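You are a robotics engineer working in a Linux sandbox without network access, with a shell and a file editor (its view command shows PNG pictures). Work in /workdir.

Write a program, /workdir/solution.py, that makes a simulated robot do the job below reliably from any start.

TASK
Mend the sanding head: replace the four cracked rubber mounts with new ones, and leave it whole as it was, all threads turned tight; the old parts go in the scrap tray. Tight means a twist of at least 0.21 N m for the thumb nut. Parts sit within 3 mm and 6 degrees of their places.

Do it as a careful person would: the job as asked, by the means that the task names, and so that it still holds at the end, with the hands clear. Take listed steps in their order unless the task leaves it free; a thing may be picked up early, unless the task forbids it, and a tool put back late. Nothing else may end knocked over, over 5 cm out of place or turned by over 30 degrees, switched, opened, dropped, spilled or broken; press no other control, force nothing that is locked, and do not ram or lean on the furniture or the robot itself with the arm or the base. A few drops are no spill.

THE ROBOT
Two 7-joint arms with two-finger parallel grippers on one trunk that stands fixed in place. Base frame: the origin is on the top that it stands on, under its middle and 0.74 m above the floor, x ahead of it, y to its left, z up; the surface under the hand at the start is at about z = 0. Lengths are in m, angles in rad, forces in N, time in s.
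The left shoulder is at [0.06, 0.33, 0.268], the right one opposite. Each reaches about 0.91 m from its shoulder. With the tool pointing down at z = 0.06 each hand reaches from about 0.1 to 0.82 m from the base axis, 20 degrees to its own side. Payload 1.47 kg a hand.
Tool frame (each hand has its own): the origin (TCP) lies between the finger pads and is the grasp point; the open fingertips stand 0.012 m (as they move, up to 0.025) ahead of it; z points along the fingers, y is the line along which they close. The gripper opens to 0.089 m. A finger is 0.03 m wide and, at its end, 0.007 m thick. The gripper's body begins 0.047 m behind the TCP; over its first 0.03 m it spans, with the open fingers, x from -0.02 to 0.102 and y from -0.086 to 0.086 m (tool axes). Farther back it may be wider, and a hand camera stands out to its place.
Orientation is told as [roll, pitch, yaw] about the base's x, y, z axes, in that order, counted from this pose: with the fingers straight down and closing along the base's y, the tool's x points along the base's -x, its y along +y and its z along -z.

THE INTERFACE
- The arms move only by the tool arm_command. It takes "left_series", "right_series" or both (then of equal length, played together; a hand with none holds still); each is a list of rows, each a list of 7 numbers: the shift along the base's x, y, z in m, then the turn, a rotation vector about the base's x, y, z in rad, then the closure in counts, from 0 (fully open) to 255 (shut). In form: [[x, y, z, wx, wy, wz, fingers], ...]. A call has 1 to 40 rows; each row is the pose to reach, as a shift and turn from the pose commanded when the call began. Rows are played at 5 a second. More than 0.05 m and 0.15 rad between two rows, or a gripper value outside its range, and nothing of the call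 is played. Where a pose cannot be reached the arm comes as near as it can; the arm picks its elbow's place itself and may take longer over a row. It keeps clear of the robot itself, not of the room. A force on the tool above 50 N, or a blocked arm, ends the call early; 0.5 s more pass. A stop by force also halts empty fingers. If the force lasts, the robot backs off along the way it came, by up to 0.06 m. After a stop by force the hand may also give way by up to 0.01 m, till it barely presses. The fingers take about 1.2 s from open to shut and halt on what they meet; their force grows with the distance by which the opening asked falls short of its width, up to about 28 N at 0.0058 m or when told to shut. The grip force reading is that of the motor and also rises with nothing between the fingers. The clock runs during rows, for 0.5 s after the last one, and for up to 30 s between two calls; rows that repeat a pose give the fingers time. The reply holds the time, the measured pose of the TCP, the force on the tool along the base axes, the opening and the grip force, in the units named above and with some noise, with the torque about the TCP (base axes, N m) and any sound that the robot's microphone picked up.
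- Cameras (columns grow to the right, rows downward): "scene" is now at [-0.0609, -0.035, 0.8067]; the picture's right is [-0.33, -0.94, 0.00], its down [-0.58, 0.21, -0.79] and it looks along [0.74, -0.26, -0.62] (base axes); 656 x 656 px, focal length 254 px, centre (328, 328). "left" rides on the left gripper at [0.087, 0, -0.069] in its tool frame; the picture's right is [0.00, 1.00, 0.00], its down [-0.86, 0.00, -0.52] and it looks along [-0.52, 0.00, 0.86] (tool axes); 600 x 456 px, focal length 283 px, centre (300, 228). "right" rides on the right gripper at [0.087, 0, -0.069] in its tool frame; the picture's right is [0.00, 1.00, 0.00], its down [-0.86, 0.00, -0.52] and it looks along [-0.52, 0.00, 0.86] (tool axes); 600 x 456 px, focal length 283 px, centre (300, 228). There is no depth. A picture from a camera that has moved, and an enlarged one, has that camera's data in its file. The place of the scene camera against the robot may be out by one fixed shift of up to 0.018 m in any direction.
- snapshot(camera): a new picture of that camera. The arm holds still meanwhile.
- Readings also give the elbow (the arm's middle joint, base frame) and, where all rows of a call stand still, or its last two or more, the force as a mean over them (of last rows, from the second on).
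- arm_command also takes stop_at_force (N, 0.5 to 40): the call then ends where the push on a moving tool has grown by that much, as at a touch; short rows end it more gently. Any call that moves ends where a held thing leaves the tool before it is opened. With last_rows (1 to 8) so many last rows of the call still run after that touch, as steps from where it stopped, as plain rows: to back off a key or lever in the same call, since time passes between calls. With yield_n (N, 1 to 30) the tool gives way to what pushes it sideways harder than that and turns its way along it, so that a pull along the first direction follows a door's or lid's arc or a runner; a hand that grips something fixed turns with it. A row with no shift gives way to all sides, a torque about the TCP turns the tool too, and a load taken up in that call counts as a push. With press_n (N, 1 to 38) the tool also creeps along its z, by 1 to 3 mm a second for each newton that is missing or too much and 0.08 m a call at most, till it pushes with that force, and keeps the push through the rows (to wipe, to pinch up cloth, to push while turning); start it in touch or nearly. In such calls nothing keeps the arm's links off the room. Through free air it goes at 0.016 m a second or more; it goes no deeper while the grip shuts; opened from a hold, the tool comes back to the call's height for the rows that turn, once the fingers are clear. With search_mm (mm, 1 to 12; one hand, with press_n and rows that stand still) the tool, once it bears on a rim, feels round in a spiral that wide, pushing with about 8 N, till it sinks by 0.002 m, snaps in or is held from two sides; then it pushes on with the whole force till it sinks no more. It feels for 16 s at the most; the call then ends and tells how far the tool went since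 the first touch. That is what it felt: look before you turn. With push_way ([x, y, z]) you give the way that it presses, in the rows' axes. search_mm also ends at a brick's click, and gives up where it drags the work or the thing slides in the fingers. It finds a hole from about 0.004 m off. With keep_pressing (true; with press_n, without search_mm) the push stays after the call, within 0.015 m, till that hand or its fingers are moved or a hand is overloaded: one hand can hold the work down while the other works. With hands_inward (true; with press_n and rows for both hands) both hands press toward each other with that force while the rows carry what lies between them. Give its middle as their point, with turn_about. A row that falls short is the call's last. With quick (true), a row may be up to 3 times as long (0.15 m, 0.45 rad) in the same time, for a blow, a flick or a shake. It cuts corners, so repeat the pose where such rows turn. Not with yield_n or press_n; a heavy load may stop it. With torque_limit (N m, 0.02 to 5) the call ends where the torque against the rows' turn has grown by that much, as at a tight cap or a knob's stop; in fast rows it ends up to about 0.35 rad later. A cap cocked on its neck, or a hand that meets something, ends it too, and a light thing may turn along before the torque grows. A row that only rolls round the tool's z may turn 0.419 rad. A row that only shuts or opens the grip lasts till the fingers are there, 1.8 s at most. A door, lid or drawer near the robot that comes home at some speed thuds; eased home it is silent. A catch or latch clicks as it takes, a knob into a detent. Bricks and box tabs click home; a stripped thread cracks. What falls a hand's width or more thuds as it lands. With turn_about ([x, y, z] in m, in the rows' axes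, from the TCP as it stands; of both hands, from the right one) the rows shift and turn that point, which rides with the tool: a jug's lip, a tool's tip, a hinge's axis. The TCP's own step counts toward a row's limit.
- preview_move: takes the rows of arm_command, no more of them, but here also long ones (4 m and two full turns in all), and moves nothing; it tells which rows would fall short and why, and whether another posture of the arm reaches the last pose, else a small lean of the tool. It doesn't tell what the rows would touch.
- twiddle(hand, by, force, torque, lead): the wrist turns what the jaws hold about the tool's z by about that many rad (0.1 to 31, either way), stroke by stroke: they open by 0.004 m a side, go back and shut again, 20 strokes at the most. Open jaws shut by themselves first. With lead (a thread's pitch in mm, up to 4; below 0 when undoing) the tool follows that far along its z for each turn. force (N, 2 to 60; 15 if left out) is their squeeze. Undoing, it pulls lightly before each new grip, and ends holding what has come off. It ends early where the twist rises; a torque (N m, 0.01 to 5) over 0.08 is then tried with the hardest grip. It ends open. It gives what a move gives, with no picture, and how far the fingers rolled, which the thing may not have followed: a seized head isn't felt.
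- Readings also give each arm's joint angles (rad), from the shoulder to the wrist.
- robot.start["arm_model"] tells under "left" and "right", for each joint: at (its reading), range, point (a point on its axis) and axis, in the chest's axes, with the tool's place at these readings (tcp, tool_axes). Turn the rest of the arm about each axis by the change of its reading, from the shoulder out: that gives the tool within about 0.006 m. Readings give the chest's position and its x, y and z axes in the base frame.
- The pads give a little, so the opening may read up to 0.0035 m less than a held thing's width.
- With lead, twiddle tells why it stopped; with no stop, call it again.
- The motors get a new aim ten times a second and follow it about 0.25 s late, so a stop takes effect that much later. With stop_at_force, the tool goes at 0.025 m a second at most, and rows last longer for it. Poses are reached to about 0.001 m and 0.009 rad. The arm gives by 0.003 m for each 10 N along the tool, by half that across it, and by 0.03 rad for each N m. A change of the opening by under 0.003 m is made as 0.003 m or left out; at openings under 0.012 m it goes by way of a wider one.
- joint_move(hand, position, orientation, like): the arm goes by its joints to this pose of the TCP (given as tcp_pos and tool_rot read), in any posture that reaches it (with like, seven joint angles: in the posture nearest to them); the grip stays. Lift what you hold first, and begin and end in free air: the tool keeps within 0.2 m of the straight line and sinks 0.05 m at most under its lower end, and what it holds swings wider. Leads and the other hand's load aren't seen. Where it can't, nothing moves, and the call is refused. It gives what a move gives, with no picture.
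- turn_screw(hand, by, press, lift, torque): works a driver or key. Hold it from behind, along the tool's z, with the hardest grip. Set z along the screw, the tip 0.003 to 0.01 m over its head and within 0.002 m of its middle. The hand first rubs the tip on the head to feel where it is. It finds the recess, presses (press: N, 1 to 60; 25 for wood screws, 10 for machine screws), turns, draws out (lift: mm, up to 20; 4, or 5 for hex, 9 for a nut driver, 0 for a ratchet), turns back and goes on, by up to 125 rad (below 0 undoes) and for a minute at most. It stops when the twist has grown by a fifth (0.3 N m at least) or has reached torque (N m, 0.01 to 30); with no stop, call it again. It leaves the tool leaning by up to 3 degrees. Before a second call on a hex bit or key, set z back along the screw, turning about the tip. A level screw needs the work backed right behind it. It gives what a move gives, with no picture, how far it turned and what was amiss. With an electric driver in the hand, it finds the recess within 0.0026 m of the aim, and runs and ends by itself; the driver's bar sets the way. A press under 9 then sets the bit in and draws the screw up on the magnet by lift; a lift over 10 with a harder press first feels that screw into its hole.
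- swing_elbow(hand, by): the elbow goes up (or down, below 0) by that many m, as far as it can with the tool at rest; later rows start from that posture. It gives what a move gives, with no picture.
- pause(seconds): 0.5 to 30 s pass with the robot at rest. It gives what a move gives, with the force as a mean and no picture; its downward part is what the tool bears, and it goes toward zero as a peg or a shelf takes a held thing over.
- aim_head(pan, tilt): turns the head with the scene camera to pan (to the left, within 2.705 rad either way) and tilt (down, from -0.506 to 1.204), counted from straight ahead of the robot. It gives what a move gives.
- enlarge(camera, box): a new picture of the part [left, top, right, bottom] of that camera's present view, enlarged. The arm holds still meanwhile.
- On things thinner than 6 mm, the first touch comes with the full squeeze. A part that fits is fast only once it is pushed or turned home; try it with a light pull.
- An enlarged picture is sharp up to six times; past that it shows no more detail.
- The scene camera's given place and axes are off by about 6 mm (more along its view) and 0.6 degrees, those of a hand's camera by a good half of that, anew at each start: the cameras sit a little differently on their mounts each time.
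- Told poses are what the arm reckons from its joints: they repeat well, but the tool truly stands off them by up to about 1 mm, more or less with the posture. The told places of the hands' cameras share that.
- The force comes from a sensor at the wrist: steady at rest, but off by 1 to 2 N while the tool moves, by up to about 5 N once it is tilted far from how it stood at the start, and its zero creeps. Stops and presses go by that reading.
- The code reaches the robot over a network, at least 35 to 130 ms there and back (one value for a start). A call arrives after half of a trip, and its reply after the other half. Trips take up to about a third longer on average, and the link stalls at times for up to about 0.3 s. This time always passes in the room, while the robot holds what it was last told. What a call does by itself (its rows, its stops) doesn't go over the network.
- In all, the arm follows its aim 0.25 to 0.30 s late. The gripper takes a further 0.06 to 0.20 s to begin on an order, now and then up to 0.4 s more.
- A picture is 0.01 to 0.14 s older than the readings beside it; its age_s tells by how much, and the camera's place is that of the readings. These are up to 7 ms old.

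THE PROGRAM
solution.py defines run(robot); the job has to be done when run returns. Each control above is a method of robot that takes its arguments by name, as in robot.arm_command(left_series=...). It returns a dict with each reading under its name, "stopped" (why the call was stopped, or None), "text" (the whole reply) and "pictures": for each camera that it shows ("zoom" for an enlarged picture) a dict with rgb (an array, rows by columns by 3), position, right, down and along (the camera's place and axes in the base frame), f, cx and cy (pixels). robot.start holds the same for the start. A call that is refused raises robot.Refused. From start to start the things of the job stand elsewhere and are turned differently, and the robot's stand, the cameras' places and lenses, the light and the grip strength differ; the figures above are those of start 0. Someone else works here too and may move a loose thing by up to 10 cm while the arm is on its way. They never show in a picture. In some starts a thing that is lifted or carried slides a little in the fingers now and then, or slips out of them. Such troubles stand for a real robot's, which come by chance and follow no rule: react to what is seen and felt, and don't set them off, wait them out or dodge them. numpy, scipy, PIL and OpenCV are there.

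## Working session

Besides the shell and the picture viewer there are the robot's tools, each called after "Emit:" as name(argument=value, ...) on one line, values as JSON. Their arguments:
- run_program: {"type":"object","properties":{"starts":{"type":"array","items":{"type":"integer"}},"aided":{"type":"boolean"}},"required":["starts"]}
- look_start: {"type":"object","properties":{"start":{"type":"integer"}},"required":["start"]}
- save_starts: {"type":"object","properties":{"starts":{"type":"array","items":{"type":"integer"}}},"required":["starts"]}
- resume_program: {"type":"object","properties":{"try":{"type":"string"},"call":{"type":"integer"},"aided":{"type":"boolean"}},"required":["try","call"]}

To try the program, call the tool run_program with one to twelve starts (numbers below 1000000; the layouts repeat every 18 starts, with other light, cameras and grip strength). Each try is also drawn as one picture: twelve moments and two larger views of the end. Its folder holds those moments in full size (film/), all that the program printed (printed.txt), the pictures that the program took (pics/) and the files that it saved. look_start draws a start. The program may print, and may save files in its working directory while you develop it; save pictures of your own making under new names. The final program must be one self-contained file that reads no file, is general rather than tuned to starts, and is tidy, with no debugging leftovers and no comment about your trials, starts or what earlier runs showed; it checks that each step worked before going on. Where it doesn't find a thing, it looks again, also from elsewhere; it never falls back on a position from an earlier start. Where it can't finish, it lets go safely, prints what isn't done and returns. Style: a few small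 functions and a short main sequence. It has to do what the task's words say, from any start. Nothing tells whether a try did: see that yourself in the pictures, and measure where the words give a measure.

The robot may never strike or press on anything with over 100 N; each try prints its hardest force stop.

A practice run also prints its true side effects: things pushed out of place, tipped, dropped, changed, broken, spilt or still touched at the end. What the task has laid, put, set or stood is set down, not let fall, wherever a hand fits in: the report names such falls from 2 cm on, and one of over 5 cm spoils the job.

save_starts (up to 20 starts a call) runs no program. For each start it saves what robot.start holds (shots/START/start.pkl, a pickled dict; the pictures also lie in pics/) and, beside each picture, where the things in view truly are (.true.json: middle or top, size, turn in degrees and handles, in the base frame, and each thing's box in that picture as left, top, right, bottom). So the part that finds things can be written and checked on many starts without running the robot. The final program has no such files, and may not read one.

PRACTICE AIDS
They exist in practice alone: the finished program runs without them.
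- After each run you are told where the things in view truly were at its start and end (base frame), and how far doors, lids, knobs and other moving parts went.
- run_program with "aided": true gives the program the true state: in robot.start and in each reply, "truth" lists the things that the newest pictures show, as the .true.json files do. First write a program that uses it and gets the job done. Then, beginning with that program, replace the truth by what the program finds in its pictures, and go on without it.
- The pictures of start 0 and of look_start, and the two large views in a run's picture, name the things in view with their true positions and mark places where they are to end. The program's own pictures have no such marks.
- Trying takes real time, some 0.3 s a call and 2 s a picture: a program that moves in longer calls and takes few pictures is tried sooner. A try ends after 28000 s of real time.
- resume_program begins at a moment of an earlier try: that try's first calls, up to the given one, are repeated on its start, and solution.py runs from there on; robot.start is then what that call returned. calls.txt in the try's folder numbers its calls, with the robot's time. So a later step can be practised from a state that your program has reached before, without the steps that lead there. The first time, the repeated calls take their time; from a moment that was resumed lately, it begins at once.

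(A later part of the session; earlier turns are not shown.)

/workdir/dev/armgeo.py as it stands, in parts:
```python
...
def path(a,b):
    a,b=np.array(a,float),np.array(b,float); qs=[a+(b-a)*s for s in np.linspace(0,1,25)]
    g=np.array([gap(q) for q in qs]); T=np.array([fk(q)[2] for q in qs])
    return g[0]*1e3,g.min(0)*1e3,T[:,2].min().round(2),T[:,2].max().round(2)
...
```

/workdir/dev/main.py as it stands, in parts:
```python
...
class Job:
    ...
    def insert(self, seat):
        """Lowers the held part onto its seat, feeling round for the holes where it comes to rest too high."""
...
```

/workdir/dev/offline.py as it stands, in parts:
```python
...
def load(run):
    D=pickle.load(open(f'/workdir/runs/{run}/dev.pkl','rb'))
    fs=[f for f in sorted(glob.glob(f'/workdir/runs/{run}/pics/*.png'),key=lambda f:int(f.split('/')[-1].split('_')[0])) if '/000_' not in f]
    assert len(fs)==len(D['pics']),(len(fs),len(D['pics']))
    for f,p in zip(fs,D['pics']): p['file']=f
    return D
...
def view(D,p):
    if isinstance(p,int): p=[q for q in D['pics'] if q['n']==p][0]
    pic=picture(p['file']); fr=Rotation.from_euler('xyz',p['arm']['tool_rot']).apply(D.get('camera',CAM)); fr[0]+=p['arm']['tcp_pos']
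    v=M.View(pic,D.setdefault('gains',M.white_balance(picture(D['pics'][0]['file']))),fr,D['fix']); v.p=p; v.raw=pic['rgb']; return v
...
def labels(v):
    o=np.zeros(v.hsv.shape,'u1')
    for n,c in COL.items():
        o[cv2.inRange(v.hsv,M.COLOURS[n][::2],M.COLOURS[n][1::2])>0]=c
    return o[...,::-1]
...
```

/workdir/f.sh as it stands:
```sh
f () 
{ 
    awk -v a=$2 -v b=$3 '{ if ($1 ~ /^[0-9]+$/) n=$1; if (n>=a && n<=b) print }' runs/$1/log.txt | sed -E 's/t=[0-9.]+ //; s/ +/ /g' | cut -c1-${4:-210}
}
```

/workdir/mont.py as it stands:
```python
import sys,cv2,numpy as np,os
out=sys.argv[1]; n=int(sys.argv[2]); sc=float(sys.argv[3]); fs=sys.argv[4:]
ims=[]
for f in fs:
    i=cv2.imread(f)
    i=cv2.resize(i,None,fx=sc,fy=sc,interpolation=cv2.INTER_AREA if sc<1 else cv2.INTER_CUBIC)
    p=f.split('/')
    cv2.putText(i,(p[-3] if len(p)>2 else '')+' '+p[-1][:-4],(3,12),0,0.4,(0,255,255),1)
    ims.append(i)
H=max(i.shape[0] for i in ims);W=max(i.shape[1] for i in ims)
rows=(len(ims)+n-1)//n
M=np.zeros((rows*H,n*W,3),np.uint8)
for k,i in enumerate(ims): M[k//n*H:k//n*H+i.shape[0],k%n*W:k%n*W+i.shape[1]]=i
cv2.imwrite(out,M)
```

```bash
cd /workdir; source f.sh; f 057_start3060 403 501 170 | grep -v -E "pause|enlarge|snapshot" | sed -E 's/q=\[[^]]*\]//; s/F=\[[^]]*\]//' | cut -c1-130 | sed -n 1,75p; python3 mont.py /tmp/a.png 3 0.7 runs/057_start3064/pics/173_zoom.png runs/057_start3068/pics/173_zoom.png runs/057_start3062/pics/345_zoom.png runs/057_start3060/pics/430_zoom.png runs/057_start3060/pics/489_zoom.png runs/057_start3060/pics/494_zoom.png
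```

```text
 403 arm_com p=[ 0.4863 -0.5053 0.23 ] r=[0.01 0. 1.426]  w=0.0152  {'stop_at_force': 15} 
 T new rubbe [0.486, -0.505, 0.206] y172.0 t90
grabbed 0.0152
TIP new mount [ 0.4861 -0.5056 0.016 ]
park lying mount [-0.43 0.02] -15 r 0.28
LAY lying mount [ 0.2164 -0.095 0.016 ]
 404 arm_com p=[ 0.2737 -0.1827 0.2296] r=[ 0.007 0. -1.872]  w=0.0152  
 T new rubbe [0.274, -0.183, 0.205] y-17.0 t90
 405 arm_com p=[ 0.216 -0.0948 0.2308] r=[ 0.003 -0.002 -1.061]  w=0.0152  
 T new rubbe [0.216, -0.095, 0.207] y30.0 t90
 406 arm_com p=[ 0.216 -0.0952 0.2292] r=[ 0.002 -0.002 -1.065]  w=0.0152  
 T new rubbe [0.216, -0.095, 0.205] y29.0 t90
 407 arm_com p=[ 0.2161 -0.095 0.1641] r=[ 0.001 -0.001 -1.063]  w=0.0152  {'stop_at_force': 10} 
 T new rubbe [0.216, -0.095, 0.14] y29.0 t90
 408 arm_com p=[ 0.2163 -0.0948 0.0982] r=[ 0. -0.001 -1.063]  w=0.0152  {'stop_at_force': 10} 
 T new rubbe [0.217, -0.095, 0.074] y29.0 t90
 409 arm_com p=[ 0.2163 -0.0951 0.0331] r=[ 0.002 -0.002 -1.065]  w=0.0152  {'stop_at_force': 10} 
 T new rubbe [0.217, -0.095, 0.009] y29.0 t90
 410 arm_com p=[ 0.2166 -0.0954 0.032 ] r=[ 0.002 -0.002 -1.065]  w=0.0152  {'stop_at_force': 10} ["stopped in r
 T new rubbe [0.217, -0.095, 0.008] y29.0 t90
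 411 arm_com p=[ 0.2166 -0.0954 0.032 ] r=[ 0.002 -0.002 -1.065]  w=0.0152  {'stop_at_force': 10} ["stopped in r
release lying mount dz 5.0
 412 arm_com p=[ 0.2166 -0.0955 0.0319] r=[ 0.002 -0.002 -1.065]  w=0.0304  
 413 arm_com p=[ 0.2162 -0.0948 0.0621] r=[-0.003 0.005 -1.056]  w=0.0304  
 414 arm_com p=[ 0.2166 -0.095 0.1901] r=[-0.002 0.007 -1.056]  w=0.0304  
 415 arm_com p=[ 0.1736 -0.0851 0.19 ] r=[-0.003 0. -2.628]  w=0.0304  
spot lying mount score 0.87 share 0.72 err [0.7 0.7] yaw 0.2 tilt 90 moved 1.5
 418 arm_com p=[ 0.2254 -0.1081 0.2302] r=[-0.002 0.002 -1.06 ]  w=0.0304  
 419 arm_com p=[ 0.2254 -0.1081 0.2297] r=[-0.002 0.002 -1.061]  w=0.0304  
 420 arm_com p=[ 0.2258 -0.1083 0.2301] r=[ 0.007 1.049 -1.056]  w=0.0304  
 421 arm_com p=[ 0.2262 -0.108 0.0718] r=[ 0.007 1.052 -1.049]  w=0.0304  
 422 arm_com p=[ 0.2252 -0.1085 0.0267] r=[ 0.007 1.051 -1.051]  w=0.0304  {'stop_at_force': 6} 
 423 arm_com p=[ 0.2253 -0.1085 0.0266] r=[ 0.007 1.051 -1.051]  w=0.0152  
 T new rubbe [0.217, -0.094, 0.008] y30.0 t90
 424 arm_com p=[ 0.2253 -0.1083 0.2299] r=[ 0.007 1.049 -1.052]  w=0.0152  
 T new rubbe [0.217, -0.094, 0.211] y15.0 t93
 425 arm_com p=[ 0.2086 -0.0778 0.2296] r=[ 0.003 -0.524 -1.058]  w=0.0152  
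 T new rubbe [0.218, -0.095, 0.214] y-51.0 t177
 426 arm_com p=[ 0.2082 -0.0779 0.0632] r=[-0.003 -0.52 -1.056]  w=0.0152  
 T new rubbe [0.218, -0.094, 0.047] y-51.0 t177
 427 arm_com p=[ 0.2089 -0.0783 0.0344] r=[-0.003 -0.518 -1.056]  w=0.0152  {'stop_at_force': 3} ["stopped in row 
 T new rubbe [0.218, -0.095, 0.018] y-51.0 t177
 428 arm_com p=[ 0.2088 -0.0782 0.0344] r=[-0.003 -0.518 -1.056]  w=0.0152  {'stop_at_force': 3} ["stopped in row 2
 429 arm_com p=[ 0.2088 -0.0783 0.0344] r=[-0.003 -0.518 -1.056]  w=0.0347  
 T new rubbe [0.218, -0.096, 0.018] y-51.0 t180
 430 arm_com p=[ 0.2093 -0.0782 0.2301] r=[ 0.005 -0.522 -1.058]  w=0.0347  
tipped
pick new mount
 431 arm_com p=[ 0.2084 -0.0779 0.2296] r=[ 0.002 0. -1.054]  w=0.0347  
 432 arm_com p=[ 0.1835 -0.0318 0.1918] r=[ 0.002 -0.004 2.213]  w=0.0347  
 433 arm_com p=[ 0.182 -0.0299 0.1896] r=[ 0.002 -0.003 2.082]  w=0.0347  
spot new mount score 0.93 share 1.00 err [-0.1 -0.1] yaw -0.0 tilt 180 moved 1.8
 436 arm_com p=[ 0.2168 -0.0938 0.1896] r=[-0.002 0.002 -1.195]  w=0.0347  
 437 arm_com p=[ 0.2181 -0.0966 0.1896] r=[ 0. 0. -1.063]  w=0.0347  
 438 arm_com p=[ 0.2181 -0.0966 0.1896] r=[ 0. 0. -1.063]  w=0.0297  
 439 arm_com p=[ 0.2175 -0.0962 0.0647] r=[-0.002 0. -1.063]  w=0.0297  {'stop_at_force': 10} 
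 440 arm_com p=[ 0.2173 -0.0958 0.0352] r=[-0.002 0. -1.063]  w=0.0297  {'stop_at_force': 6} 
 441 arm_com p=[ 0.2173 -0.0958 0.0352] r=[ 0. 0. -1.063]  w=0.0149  
 442 arm_com p=[ 0.2186 -0.0955 0.0472] r=[ 0. 0. -1.063]  w=0.0149  
 T new rubbe [0.219, -0.096, 0.03] y-51.0 t180
 443 arm_com p=[ 0.2173 -0.0963 0.19 ] r=[-0.002 0. -1.065]  w=0.0149  
 T new rubbe [0.218, -0.096, 0.173] y-51.0 t180
insert new mount
 444 arm_com p=[ 0.3519 -0.2615 0.1904] r=[0.002 0. 2.655]  w=0.0  ['heard: thud', 'stopped in row 19 (right han
 T new rubbe [0.359, -0.251, 0.008] y-74.0 t90
RAISE Lost the new mount is not in the fingers in insert
 445 arm_com p=[ 0.3518 -0.2615 0.1902] r=[0.004 0. 2.655]  w=0.03  
 446 arm_com p=[ 0.3744 -0.2482 0.1904] r=[ 0.005 -0.002 2.519]  w=0.03  
spot block score 0.95 share 0.99 err [-0.6 0.4] yaw -0.7 tilt 0 moved 0.3
spares 0
SEARCH mount
 449 arm_com p=[ 0.3736 -0.2486 0.2297] r=[0.002 0. 2.52 ]  w=0.03  
 450 arm_com p=[ 0.3738 -0.2486 0.2296] r=[0.004 0. 2.52 ]  w=0.0884  
 451 arm_com p=[ 0.3519 -0.2614 0.2298] r=[0. 0. 2.354]  w=0.0884  
 454 arm_com p=[ 0.3887 -0.1836 0.1901] r=[-0.001 0. 1.291]  w=0.0884  
```

View /tmp/a.png

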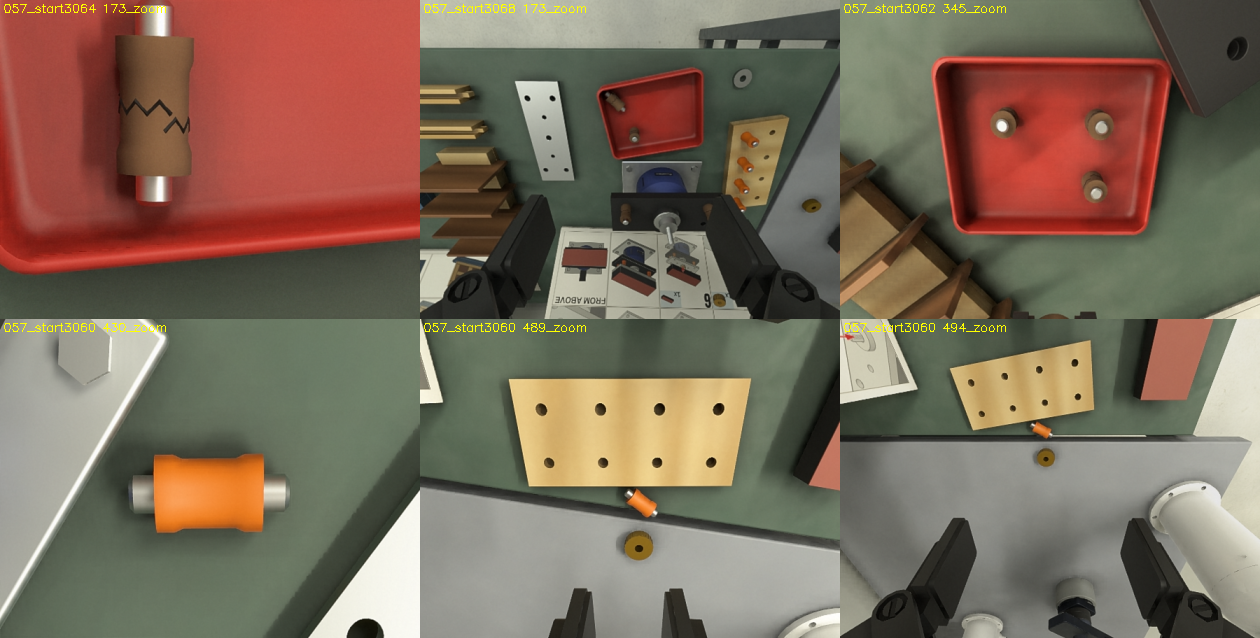

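```bash
cd /workdir; source f.sh; f 057_start3073 357 375 420 | grep -v "^ T" | sed -E 's/F=\[[^]]*\]//' | sed -n '2,5p;17,26p'; grep -E "^(NO)?SPOT plate|^spot plate" runs/057_start3053/log.txt; grep -h "^park" runs/057_start3073/log.txt; f 057_start3066 612 624 150 | grep -E "^(spot|NOSPOT| T)"; python3 - <<'E'
import sys; sys.path.insert(0,'/workdir/dev')
from offline import *
D=load('057_start3053'); ims=[]
for n in (458,467,478):
    v=view(D,n); ims.append(np.vstack([cv2.resize(v.raw[...,::-1],(450,342)),cv2.resize(labels(v),(450,342))]))
cv2.imwrite('/tmp/a.png',np.hstack(ims))
E
```

```text
 358 arm_com p=[ 0.2371 -0.0032 0.2296] r=[ 0.002 -0.002 -1.691]  w=0.015 q=[ 0.1 -0.52 0.85 2.35 0.41 1.18 -0.73] {'stop_at_force': 15} 
grabbed 0.015
TIP new mount [ 0.2372 -0.0036 0.016 ]
park lying mount [-0.55 0.17] 1 r 0.48
 368 arm_com p=[0.1997 0.1292 0.1905] r=[ 0.002 0.005 -0.81 ]  w=0.0301 q=[-0.05 0.86 1.66 2. -0.88 1.35 -0.43] 
 369 arm_com p=[0.1483 0.0767 0.1898] r=[ 0. 0. -2.333]  w=0.0301 q=[-0.39 0.53 1.87 2.27 -0.57 1.11 1. ] 
 370 pause p=[0.1483 0.0767 0.1897] r=[ 0. 0. -2.332]  w=0.0301 q=[-0.39 0.53 1.87 2.27 -0.57 1.11 1. ] 
 371 enlarge
spot lying mount score 0.88 share 0.77 err [-0.1 -0.7] yaw -0.6 tilt 90 moved 1.6
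 372 arm_com p=[0.2107 0.1167 0.2299] r=[ 0.002 0. -0.806]  w=0.0301 q=[-0.12 0.86 1.76 1.96 -0.85 1.45 -0.46] 
 373 arm_com p=[0.2109 0.1165 0.2296] r=[ 0.002 -0.002 -0.81 ]  w=0.0301 q=[-0.12 0.86 1.76 1.96 -0.84 1.45 -0.46] 
 374 arm_com p=[0.2097 0.1163 0.2308] r=[ 0.002 1.054 -0.805]  w=0.0301 q=[-0.56 1.63 1.7 2.35 -0.87 0.84 -0.77] 
 375 arm_com p=[0.2097 0.1159 0.0988] r=[-0.002 1.051 -0.803]  w=0.0301 q=[-0.58 1.67 1.36 2.35 -1. 0.68 -0.96] ['the right forearm leant on something, up to 26 N', 'stopped in row 5 (right hand): the arm was blocked (forearm on something outside); the commanded pose is now the measured one']
RAISE Unfinished the hand cannot be tilted here in tip_over
NOSPOT plate score 0.77 share 0.40 err [ 0. -0.] yaw -0.1 tilt 0 moved 2.4
spot plate score 0.78 share 0.50 err [-0.2 -0.2] yaw 0.0 tilt 0 moved 0.2
NOSPOT plate score 0.79 share 0.21 err [-0.  -0.7] yaw 0.1 tilt 0 moved 0.5
spot plate score 0.85 share 0.35 err [ 0.5 -0.4] yaw 1.0 tilt 0 moved 0.5
park plate [-0.01  -0.145] 180 r 0.33
park pad [-0.325  0.08 ] 270 r 0.33
park washer [-0.43  0.14] 270 r 0.41
park nut [-0.505  0.155] 270 r 0.45
park new mount [-0.43   0.095] 270 r 0.36
park lying mount [-0.55  0.17] 1 r 0.48
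NOSPOT washer score 0.00 share 0.00 err [ 36.5 -48.7] yaw 0.0 tilt 0 moved 0.0
spot washer score 0.71 share 1.00 err [-0.7 0.1] yaw 0.0 tilt 0 moved 1.3
```

View /tmp/a.png

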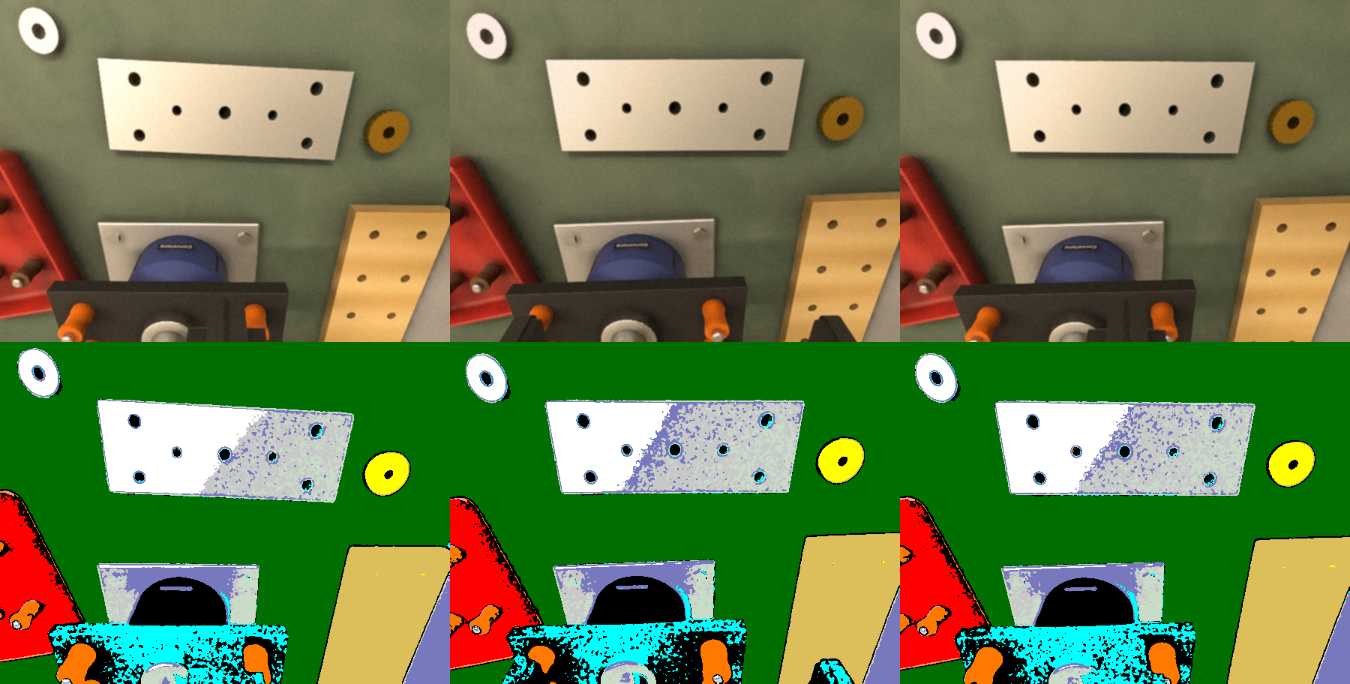

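```bash
cd /workdir && wc -l dev/main.py && sed -n 1,330p dev/main.py
```

```text
1019 dev/main.py
"""Replaces the four rubber mounts of a sanding head, working with one arm and its hand camera.

Places on the bench are told in the frame of the head: u along the pad and away from the robot, v to its left.
The yaw of a hand is the direction in which its camera looks; the fingers close across it.
"""
from collections import namedtuple
from contextlib import suppress

import cv2
import numpy as np
from scipy.optimize import least_squares
from scipy.spatial.transform import Rotation

# Ranges of hue in degrees, of saturation, and of brightness as a share of the green bench's (3 where overexposed)
COLOURS = dict(
    red=(-12, 6.2, 0.35, 1, 0.25, 9), salmon=(5.2, 15, 0.3, 0.56, 0.7, 9), rubber=(14, 29.5, 0.28, 1, 0.3, 9),
    orange=(14, 52, 0.58, 1, 3, 9), wood=(29.5, 52, 0.25, 0.58, 0.6, 9), straw=(29.5, 110, 0.2, 0.58, 3, 9),
    brass=(35, 64, 0.58, 1, 0.4, 9), green=(90, 165, 0.07, 0.3, 0.35, 2.5), slate=(175, 290, 0, 0.2, 0.65, 9),
    neutral=(-60, 300, 0, 0.024, 0.9, 9), warm=(-60, 185, 0, 0.07, 0.9, 9), glare=(-60, 300, 0, 0.24, 1.95, 9),
    pale=(-60, 300, 0, 0.2, 0.9, 9), black=(-60, 300, 0, 0.06, 0, 0.88), shade=(-60, 85, 0, 0.16, 0, 0.45))
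STEEL, RUBBER = 'neutral warm glare', 'rubber orange'
BENCH_GREEN, TOP_GREY = np.array([0.878, 1, 0.896]), np.array([0.987, 1, 1.033])

# grip: height of the tool point over the top face; seat: height of that face in the whole head
Kind = namedtuple('Kind', 'name colour length width height grip seat')
PAD = Kind('pad', 'salmon', 0.174, 0.058, 0.034, -0.002, 0.141)
NUT = Kind('nut', 'brass', 0.028, 0.028, 0.012, 0.0145, 0.132)
WASHER = Kind('washer', STEEL, 0.024, 0.024, 0.006, 0.0203, 0.120)
PLATE = Kind('plate', STEEL, 0.170, 0.058, 0.010, 0.0125, 0.114)
OLD = Kind('old mount', RUBBER, 0.016, 0.016, 0.030, 0.009, 0.104)
NEW = Kind('new mount', RUBBER, 0.016, 0.016, 0.030, 0.005, 0.104)
LYING = Kind('lying mount', RUBBER, 0.024, 0.016, 0.016, 0.011, None)
STUD_END = Kind('stud', 'pale', 0.008, 0.008, 0.006, 0, None)
TRAY = Kind('tray', 'red', 0.140, 0.110, 0.030, 0, None)
BLOCK = Kind('block', 'wood straw', 0.176, 0.080, 0.016, 0, None)
FINGER = Kind('finger', None, 0.030, 0.055, 0.065, 0, None)
SURROUNDINGS = Kind('surroundings', None, 0.2, 0.2, 0, 0, None)
# What to look for when a part may lie any way up
OUTLINES = dict.fromkeys((OLD, NEW), OLD._replace(name='mount')) | {PAD: PAD._replace(colour='salmon black shade')}
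# Quarter turns that right a part: its shape as it lies, and for each turn the heights of its middle before and after,
# the grip told from that middle (ahead, up), and the pitch of the hand as it takes hold
TIPPING = {NEW: (LYING, [((0.008, 0.018), (0.016, 0.0185), 1.05)]),
           NUT: (NUT, [((0.006, 0.014), (0.013, 0.0195), 1.05), ((0.014, 0.006), (0.015, 0.013), 1.05)]),
           PAD: (OUTLINES[PAD], [((0.0135, 0.087), (0.075, 0.0155), 1.0), ((0.087, 0.0205), (0.0115, 0.065), 1.4)])}
MOUNT_HOLES = [(0.062, 0.018), (-0.062, 0.018), (0.062, -0.018), (-0.062, -0.018)]
SCRAP_SPOTS = [(0.03, 0.02), (0.03, -0.02), (-0.03, 0.02), (-0.03, -0.02)]
CARRIER_TOP, SPINDLE_TOP, STUD, TRAY_FLOOR = 0.080, 0.131, 0.006, 0.004
THREAD_PITCH, THREAD_LENGTH, NUT_TWIST = 1.25, 0.0075, 0.3

BENCH_VIEWS = [(0.12, -0.12, 0.5), (-0.16, -0.1, 0.5), (-0.18, -0.04, 1)]  # u, v, yaw in half turns
TRAVEL_Z, HIGH_Z, FINGERTIP, WIDE_OPEN, LEG, EASY_REACH = 0.19, 0.23, 0.025, 0.089, 0.15, 0.6
# Joint angles that take the left elbow from the outside round the front, over the shoulder and to the inside
ELBOW_ROUND = [(1.9, -0.8, -1.5, 1.9, -0.8, 1.4, 0), (1.3, 0.5, -1.5, 1.9, 0.5, 1.2, 0),
               (-1.6, -0.6, 1.4, 2.1, 0.6, 1.2, 0)]
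UP, FLAT = np.array([0, 0, 1.0]), np.array([1.0, 1.0, 0])


class Unfinished(Exception):
    pass


class Lost(Unfinished):
    pass


def turned(points, yaw):
    cos, sin = np.cos(yaw), np.sin(yaw)
    return np.asarray(points) @ [[cos, sin, 0], [-sin, cos, 0], [0, 0, 1]]


def rotation(angles):
    return Rotation.from_euler('xyz', angles)


def wrapped(angle, period=2 * np.pi):
    return (angle + period / 2) % period - period / 2


def apart(a, b):
    return np.linalg.norm((a - b)[..., :2], axis=-1)


def lattice(half_x, half_y, step):
    xs, ys = (np.linspace(-half, half, 2 * int(round(half / step)) + 1) for half in (half_x, half_y))
    return np.stack(np.meshgrid(xs, ys, [0.0], indexing='ij'), -1)[:, :, 0]


class Thing:
    """A part or a place for one, told by the middle of its top face."""

    def __init__(self, kind, top, yaw=0.0, loose=True):
        self.kind, self.top, self.yaw, self.loose = kind, np.array(top, float), yaw, loose
        self.lost = False

    @property
    def round(self):
        return self.kind.length == self.kind.width

    def turns(self, step):
        """The turns that leave its outline the same, in steps of so many degrees if it is round."""
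        return np.radians(np.arange(-180, 180, step) if self.round else [0, 180])

    def point(self, local):
        return self.top + turned(local, self.yaw)

    def local(self, points):
        return turned(points - self.top, -self.yaw)

    def covers(self, points, margin=0.0):
        return (abs(self.local(points)[..., :2]) < np.array([self.kind.length, self.kind.width]) / 2 + margin).all(-1)

    def move_to(self, place):
        self.top, self.yaw, self.loose = place.top.copy(), place.yaw, place.loose


# ---------------------------------------------------------------- seeing

def smoothed(picture):
    return cv2.GaussianBlur(picture['rgb'].astype('f4'), (0, 0), 1.0) + 4


def white_balance(picture):
    """The gains that give the bench its true green: it is a large area, a little less red than the greys. Or None."""
    rgb = smoothed(picture)[::7, ::7]
    rgb = rgb[(rgb.min(-1) > 25) & (rgb.max(-1) < 255)]
    tints = np.log(rgb[:, ::2] / rgb[:, 1:2])
    offsets = tints - tints[::10, None]
    alike, greys = (abs(offsets) < 0.04).all(-1), (abs(offsets - [0.13, 0.08]) < [0.035, 0.09]).all(-1)
    best = (alike.sum(1) * greys.sum(1)).argmax()
    if min(alike[best].mean(), greys[best].mean()) < 0.03:
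        return None
    bench = rgb[alike[best]]
    return BENCH_GREEN / np.median(bench / bench[:, 1:2], 0) / np.median(bench[:, 1])


def camera_frame(picture):
    return np.array([picture[key] for key in ('position', 'right', 'down', 'along')])


class View:
    """A picture as hue, saturation and brightness, with the place and axes of its camera."""

    def __init__(self, picture, gains, frame, fix=np.zeros(6)):
        self.f, self.centre, self.frame = picture['f'], np.array([picture['cx'], picture['cy']]) - 0.5, frame
        self.rgb = (smoothed(picture) * gains).astype('f4')
        self.hsv = cv2.cvtColor(self.rgb, cv2.COLOR_RGB2HSV)
        self.hsv[..., 0] = (self.hsv[..., 0] + 60) % 360 - 60
        self.hsv[smoothed(picture).max(-1) > 250, 2] = 3
        self.visible = np.ones(self.hsv.shape[:2], 'u1')
        self.correct(fix)

    def correct(self, fix):
        self.origin = self.frame[0] + fix[:3] @ self.frame[1:]
        self.axes = Rotation.from_rotvec(fix[3:]).as_matrix() @ self.frame[1:]

    def pixel(self, points):
        rays = (points - self.origin) @ self.axes.T
        return rays[..., :2] / np.maximum(rays[..., 2:], 1e-3) * self.f + self.centre

    def place(self, pixels, z):
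        rays = np.c_[(pixels - self.centre) / self.f, np.ones(len(pixels))] @ self.axes
        return self.origin + rays * (z - self.origin[2]) / rays[:, 2:]

    def sample(self, image, points):
        return cv2.remap(image.astype('f4'), self.pixel(points).astype('f4'), None, cv2.INTER_LINEAR)

    def shows(self, colour, points):
        masks = [cv2.inRange(self.hsv, COLOURS[name][::2], COLOURS[name][1::2]) for name in colour.split()]
        return self.sample(np.any(masks, 0) * self.visible, points)

    def hide(self, thing):
        outline = thing.point(rim(thing)[0] + 0.005 * rim(thing)[1])
        pixels = self.pixel(np.vstack([outline, outline - thing.kind.height * UP]))
        cv2.fillConvexPoly(self.visible, cv2.convexHull(np.clip(pixels, -5000, 5000).astype('i4')), 0)


def rim(thing):
    """Points on the edge of the top face and their outward normals, in the thing's own frame."""
    half = np.array([thing.kind.length, thing.kind.width, 0]) / 2
    if thing.round:
        normals = np.array([turned([1, 0, 0], angle) for angle in np.radians(np.arange(0, 360, 7.5))])
        return normals * half, normals
    normals = np.repeat([[1, 0, 0], [0, 1, 0], [-1, 0, 0], [0, -1, 0]], 24, 0)
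    return (normals + turned(normals, np.pi / 2) * np.tile(np.linspace(-0.85, 0.85, 24), 4)[:, None]) * half, normals


def stencil(kind, yaw, step):
    border = kind.width / 6
    half = step * np.ceil((np.hypot(kind.length, kind.width) / 2 + border) / step)
    x, y, _ = np.moveaxis(abs(turned(lattice(half, half, step), -yaw)), -1, 0)
    beyond = np.hypot(x, y) - kind.width / 2 if kind.length == kind.width else \
        np.maximum(x - kind.length / 2, y - kind.width / 2)
    inside, around = beyond < 0, (beyond >= 0) & (beyond < border)
    return (inside / inside.sum() - around / around.sum()).astype('f4')


def match(views, thing, reach, allowed=lambda points: True):
    """The best likeness of the thing within reach of its place, and how like it is, up to 1."""
    kind, step = thing.kind, thing.kind.width / 14
    points = thing.top + lattice(reach + kind.length * 0.7, reach + kind.length * 0.7, step)
    mask = np.max([view.shows(kind.colour, points) for view in views], 0)
    near = (apart(points, thing.top) <= reach) & allowed(points)
    yaws = thing.yaw + np.radians([0] if thing.round else np.arange(-90, 90, 5))
    scores = np.array([cv2.filter2D(mask, -1, stencil(kind, yaw, step)) * near for yaw in yaws])
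    turn, i, j = np.unravel_index(scores.argmax(), scores.shape)
    return Thing(kind, points[i, j], yaws[turn]), scores.max()


def edges(view, thing, reach):
    points, normals = rim(thing)
    lines = thing.point(points[:, None] + normals[:, None] * np.linspace(-reach, reach, 31)[:, None])
    inside = view.shows(thing.kind.colour, lines)
    seen = view.sample(view.visible, lines).min(1) > 0.99
    good = seen & (inside[:, :4].mean(1) > 0.9) & (inside[:, -4:].mean(1) < 0.1)
    offsets = (inside.sum(1, keepdims=True) - 15.5) / 15 * reach
    return view.pixel(thing.point(points + normals * offsets))[good], points[good], normals[good]


def fit(views, thing, reaches, fix=None):
    """Moves the thing onto its edges in the views, and with fix the camera too. Tells the share that agrees."""
    def misfit(x):
        trial = Thing(thing.kind, [x[0], x[1], thing.top[2]], x[2])
        for view in views if fix is not None else []:
            view.correct(x[4:])
        gaps = [((trial.local(view.place(pixels, trial.top[2])) - points) * normals).sum(1) - x[3]
                for view, (pixels, points, normals) in zip(views, found)]
        return np.concatenate(gaps + [x[3:4], 0.05 * (x[:3] - [*thing.top[:2], thing.yaw]) * [1, 1, 0.1]])

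    x = np.r_[thing.top[:2], thing.yaw, 0, [] if fix is None else fix]
    for reach in reaches:
        found = [edges(view, thing, reach) for view in views]
        x = least_squares(misfit, x, loss='soft_l1', f_scale=2e-4, max_nfev=100).x
        thing.top[:2], thing.yaw = x[:2], x[2]
    if fix is not None:
        fix[:] = x[4:]
    return (abs(misfit(x)[:-4]) < 7e-4).sum() / len(views) / len(rim(thing)[0])


def measure(view, thing):
    """The thing as a close view shows it, its likeness, and the share of its edges that agree.
    A standing mount is told by the bright end of its stud, with rubber all round it."""
    def in_rubber(points):
        return np.mean([view.shows(RUBBER, points + step - STUD * UP) for step in 0.8 * rim(thing)[0][::4]], 0) > 0.5

    reach = 0.015 + thing.kind.width / 2
    if thing.kind in (OLD, NEW):
        found, score = match([view], Thing(STUD_END, thing.top + 0.7 * STUD * UP, thing.yaw), reach, in_rubber)
    else:
        found, score = match([view], thing, reach)
    share = fit([view], found, (0.002 + found.kind.width / 10, 0.0025, 0.0015))
    return Thing(thing.kind, [*found.top[:2], thing.top[2]], found.yaw), score, share


# ---------------------------------------------------------------- moving

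class Hand:
    def __init__(self, robot, side):
        self.robot, self.side, self.mirror = robot, side, 1 if side == 'left' else -1
        self.shoulder = np.array([0.06, 0.33 * self.mirror, 0])
        self.opening, self.tilt, self.held, self.widths = WIDE_OPEN, (0, 0), None, (0, 0)
        self.gains, self.fix, self.heard = None, np.zeros(6), ''
        self.by_wall = side == 'left'
        self.note(robot.start)
        self.lens = robot.start['pictures'][side]
        frame = camera_frame(self.lens)
        frame[0] -= self.position
        self.camera = rotation(self.angles).inv().apply(frame)

    def read(self, name):
        return np.array(self.reply[f'{self.side}_{name}'])

    def note(self, reply, trust=1.0):
        """Keeps track of the commanded pose, drawn toward the measured one, and of the thing in the fingers."""
        self.reply, self.heard = reply, self.heard + (reply.get('heard') or '')
        position, angles = self.read('tcp_pos'), self.read('tool_rot')
        if trust < 1 and not reply['stopped'] and np.linalg.norm(position - self.position) < 0.004:
            self.position = self.position + trust * (position - self.position)
            self.angles = self.angles + trust * wrapped(angles - self.angles)
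        else:
            expected = self.bearing(position) + np.pi + self.mirror * self.read('joint angles')[6]
            angles[2] = expected + wrapped(angles[2] - expected)
            self.position, self.angles = position, angles
        if self.held and ('left the tool' in reply['text'] or not self.widths[0] < self.read('width') < self.widths[1]):
            lost, self.held = self.held, None
            if lost.loose:
                lost.top[:2] = position[:2]
            raise Lost(f'the {lost.kind.name} is not in the fingers')
        return reply['text']

    def bearing(self, position):
        return np.arctan2(*(position - self.shoulder)[1::-1])

    def reaches(self, points):
        return (apart(points, self.shoulder) > (0.23 if self.by_wall else 0.18)) & (apart(points, self.shoulder) < 0.69)

    def wrist_turn(self, position, yaw):
        return wrapped(yaw - self.bearing(position) - np.pi)

    def unwound(self, position, yaw):
        return self.bearing(position) + np.pi + self.wrist_turn(position, yaw)

    def play(self, rows, trust=0.3, **options):
        series = [[*map(float, row), max(0.0, 255 * (1 - self.opening / WIDE_OPEN))] for row in rows]
        return self.note(self.robot.arm_command(**{self.side + '_series': series}, **options), trust)

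    def go(self, position, yaw=None, step=0.035, **options):
        """A straight move with the fingers down, or at the set roll and pitch. False if something stopped it."""
        position = np.array(position, float)
        yaw = self.angles[2] if yaw is None else self.unwound(position, yaw)
        for _ in range(4):
            shift, turn = position - self.position, [*self.tilt, yaw] - self.angles
            count = int(max(1, np.ceil(np.linalg.norm(shift) / step), np.ceil(np.linalg.norm(turn) / 0.14)))
            shares = np.arange(1, min(count, 22) + 1)[:, None] / count
            turns = rotation(self.angles + shares * turn) * rotation(self.angles).inv()
            self.position, self.angles = self.position + shares[-1] * shift, self.angles + shares[-1] * turn
            self.play(np.c_[shares * shift, turns.as_rotvec()], **options)
            if shares[-1] == 1 or self.reply['stopped']:
                break
        return not self.reply['stopped']

    def level(self, z, **options):
        return self.go([*self.position[:2], z], **options)

    def feel(self, position, force=4):
        """A slow move that ends at a touch; as the force is noisy, a touch has to be felt twice. True if it touched."""
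        return not any(self.go(position, step=0.003, stop_at_force=force) for _ in range(2))

    def travel(self, position, yaw, within=0.01):
        """Up, across and down. The arm by the wall goes in short legs and minds its elbow between them."""
        if self.position[2] < TRAVEL_Z - 0.005:
```

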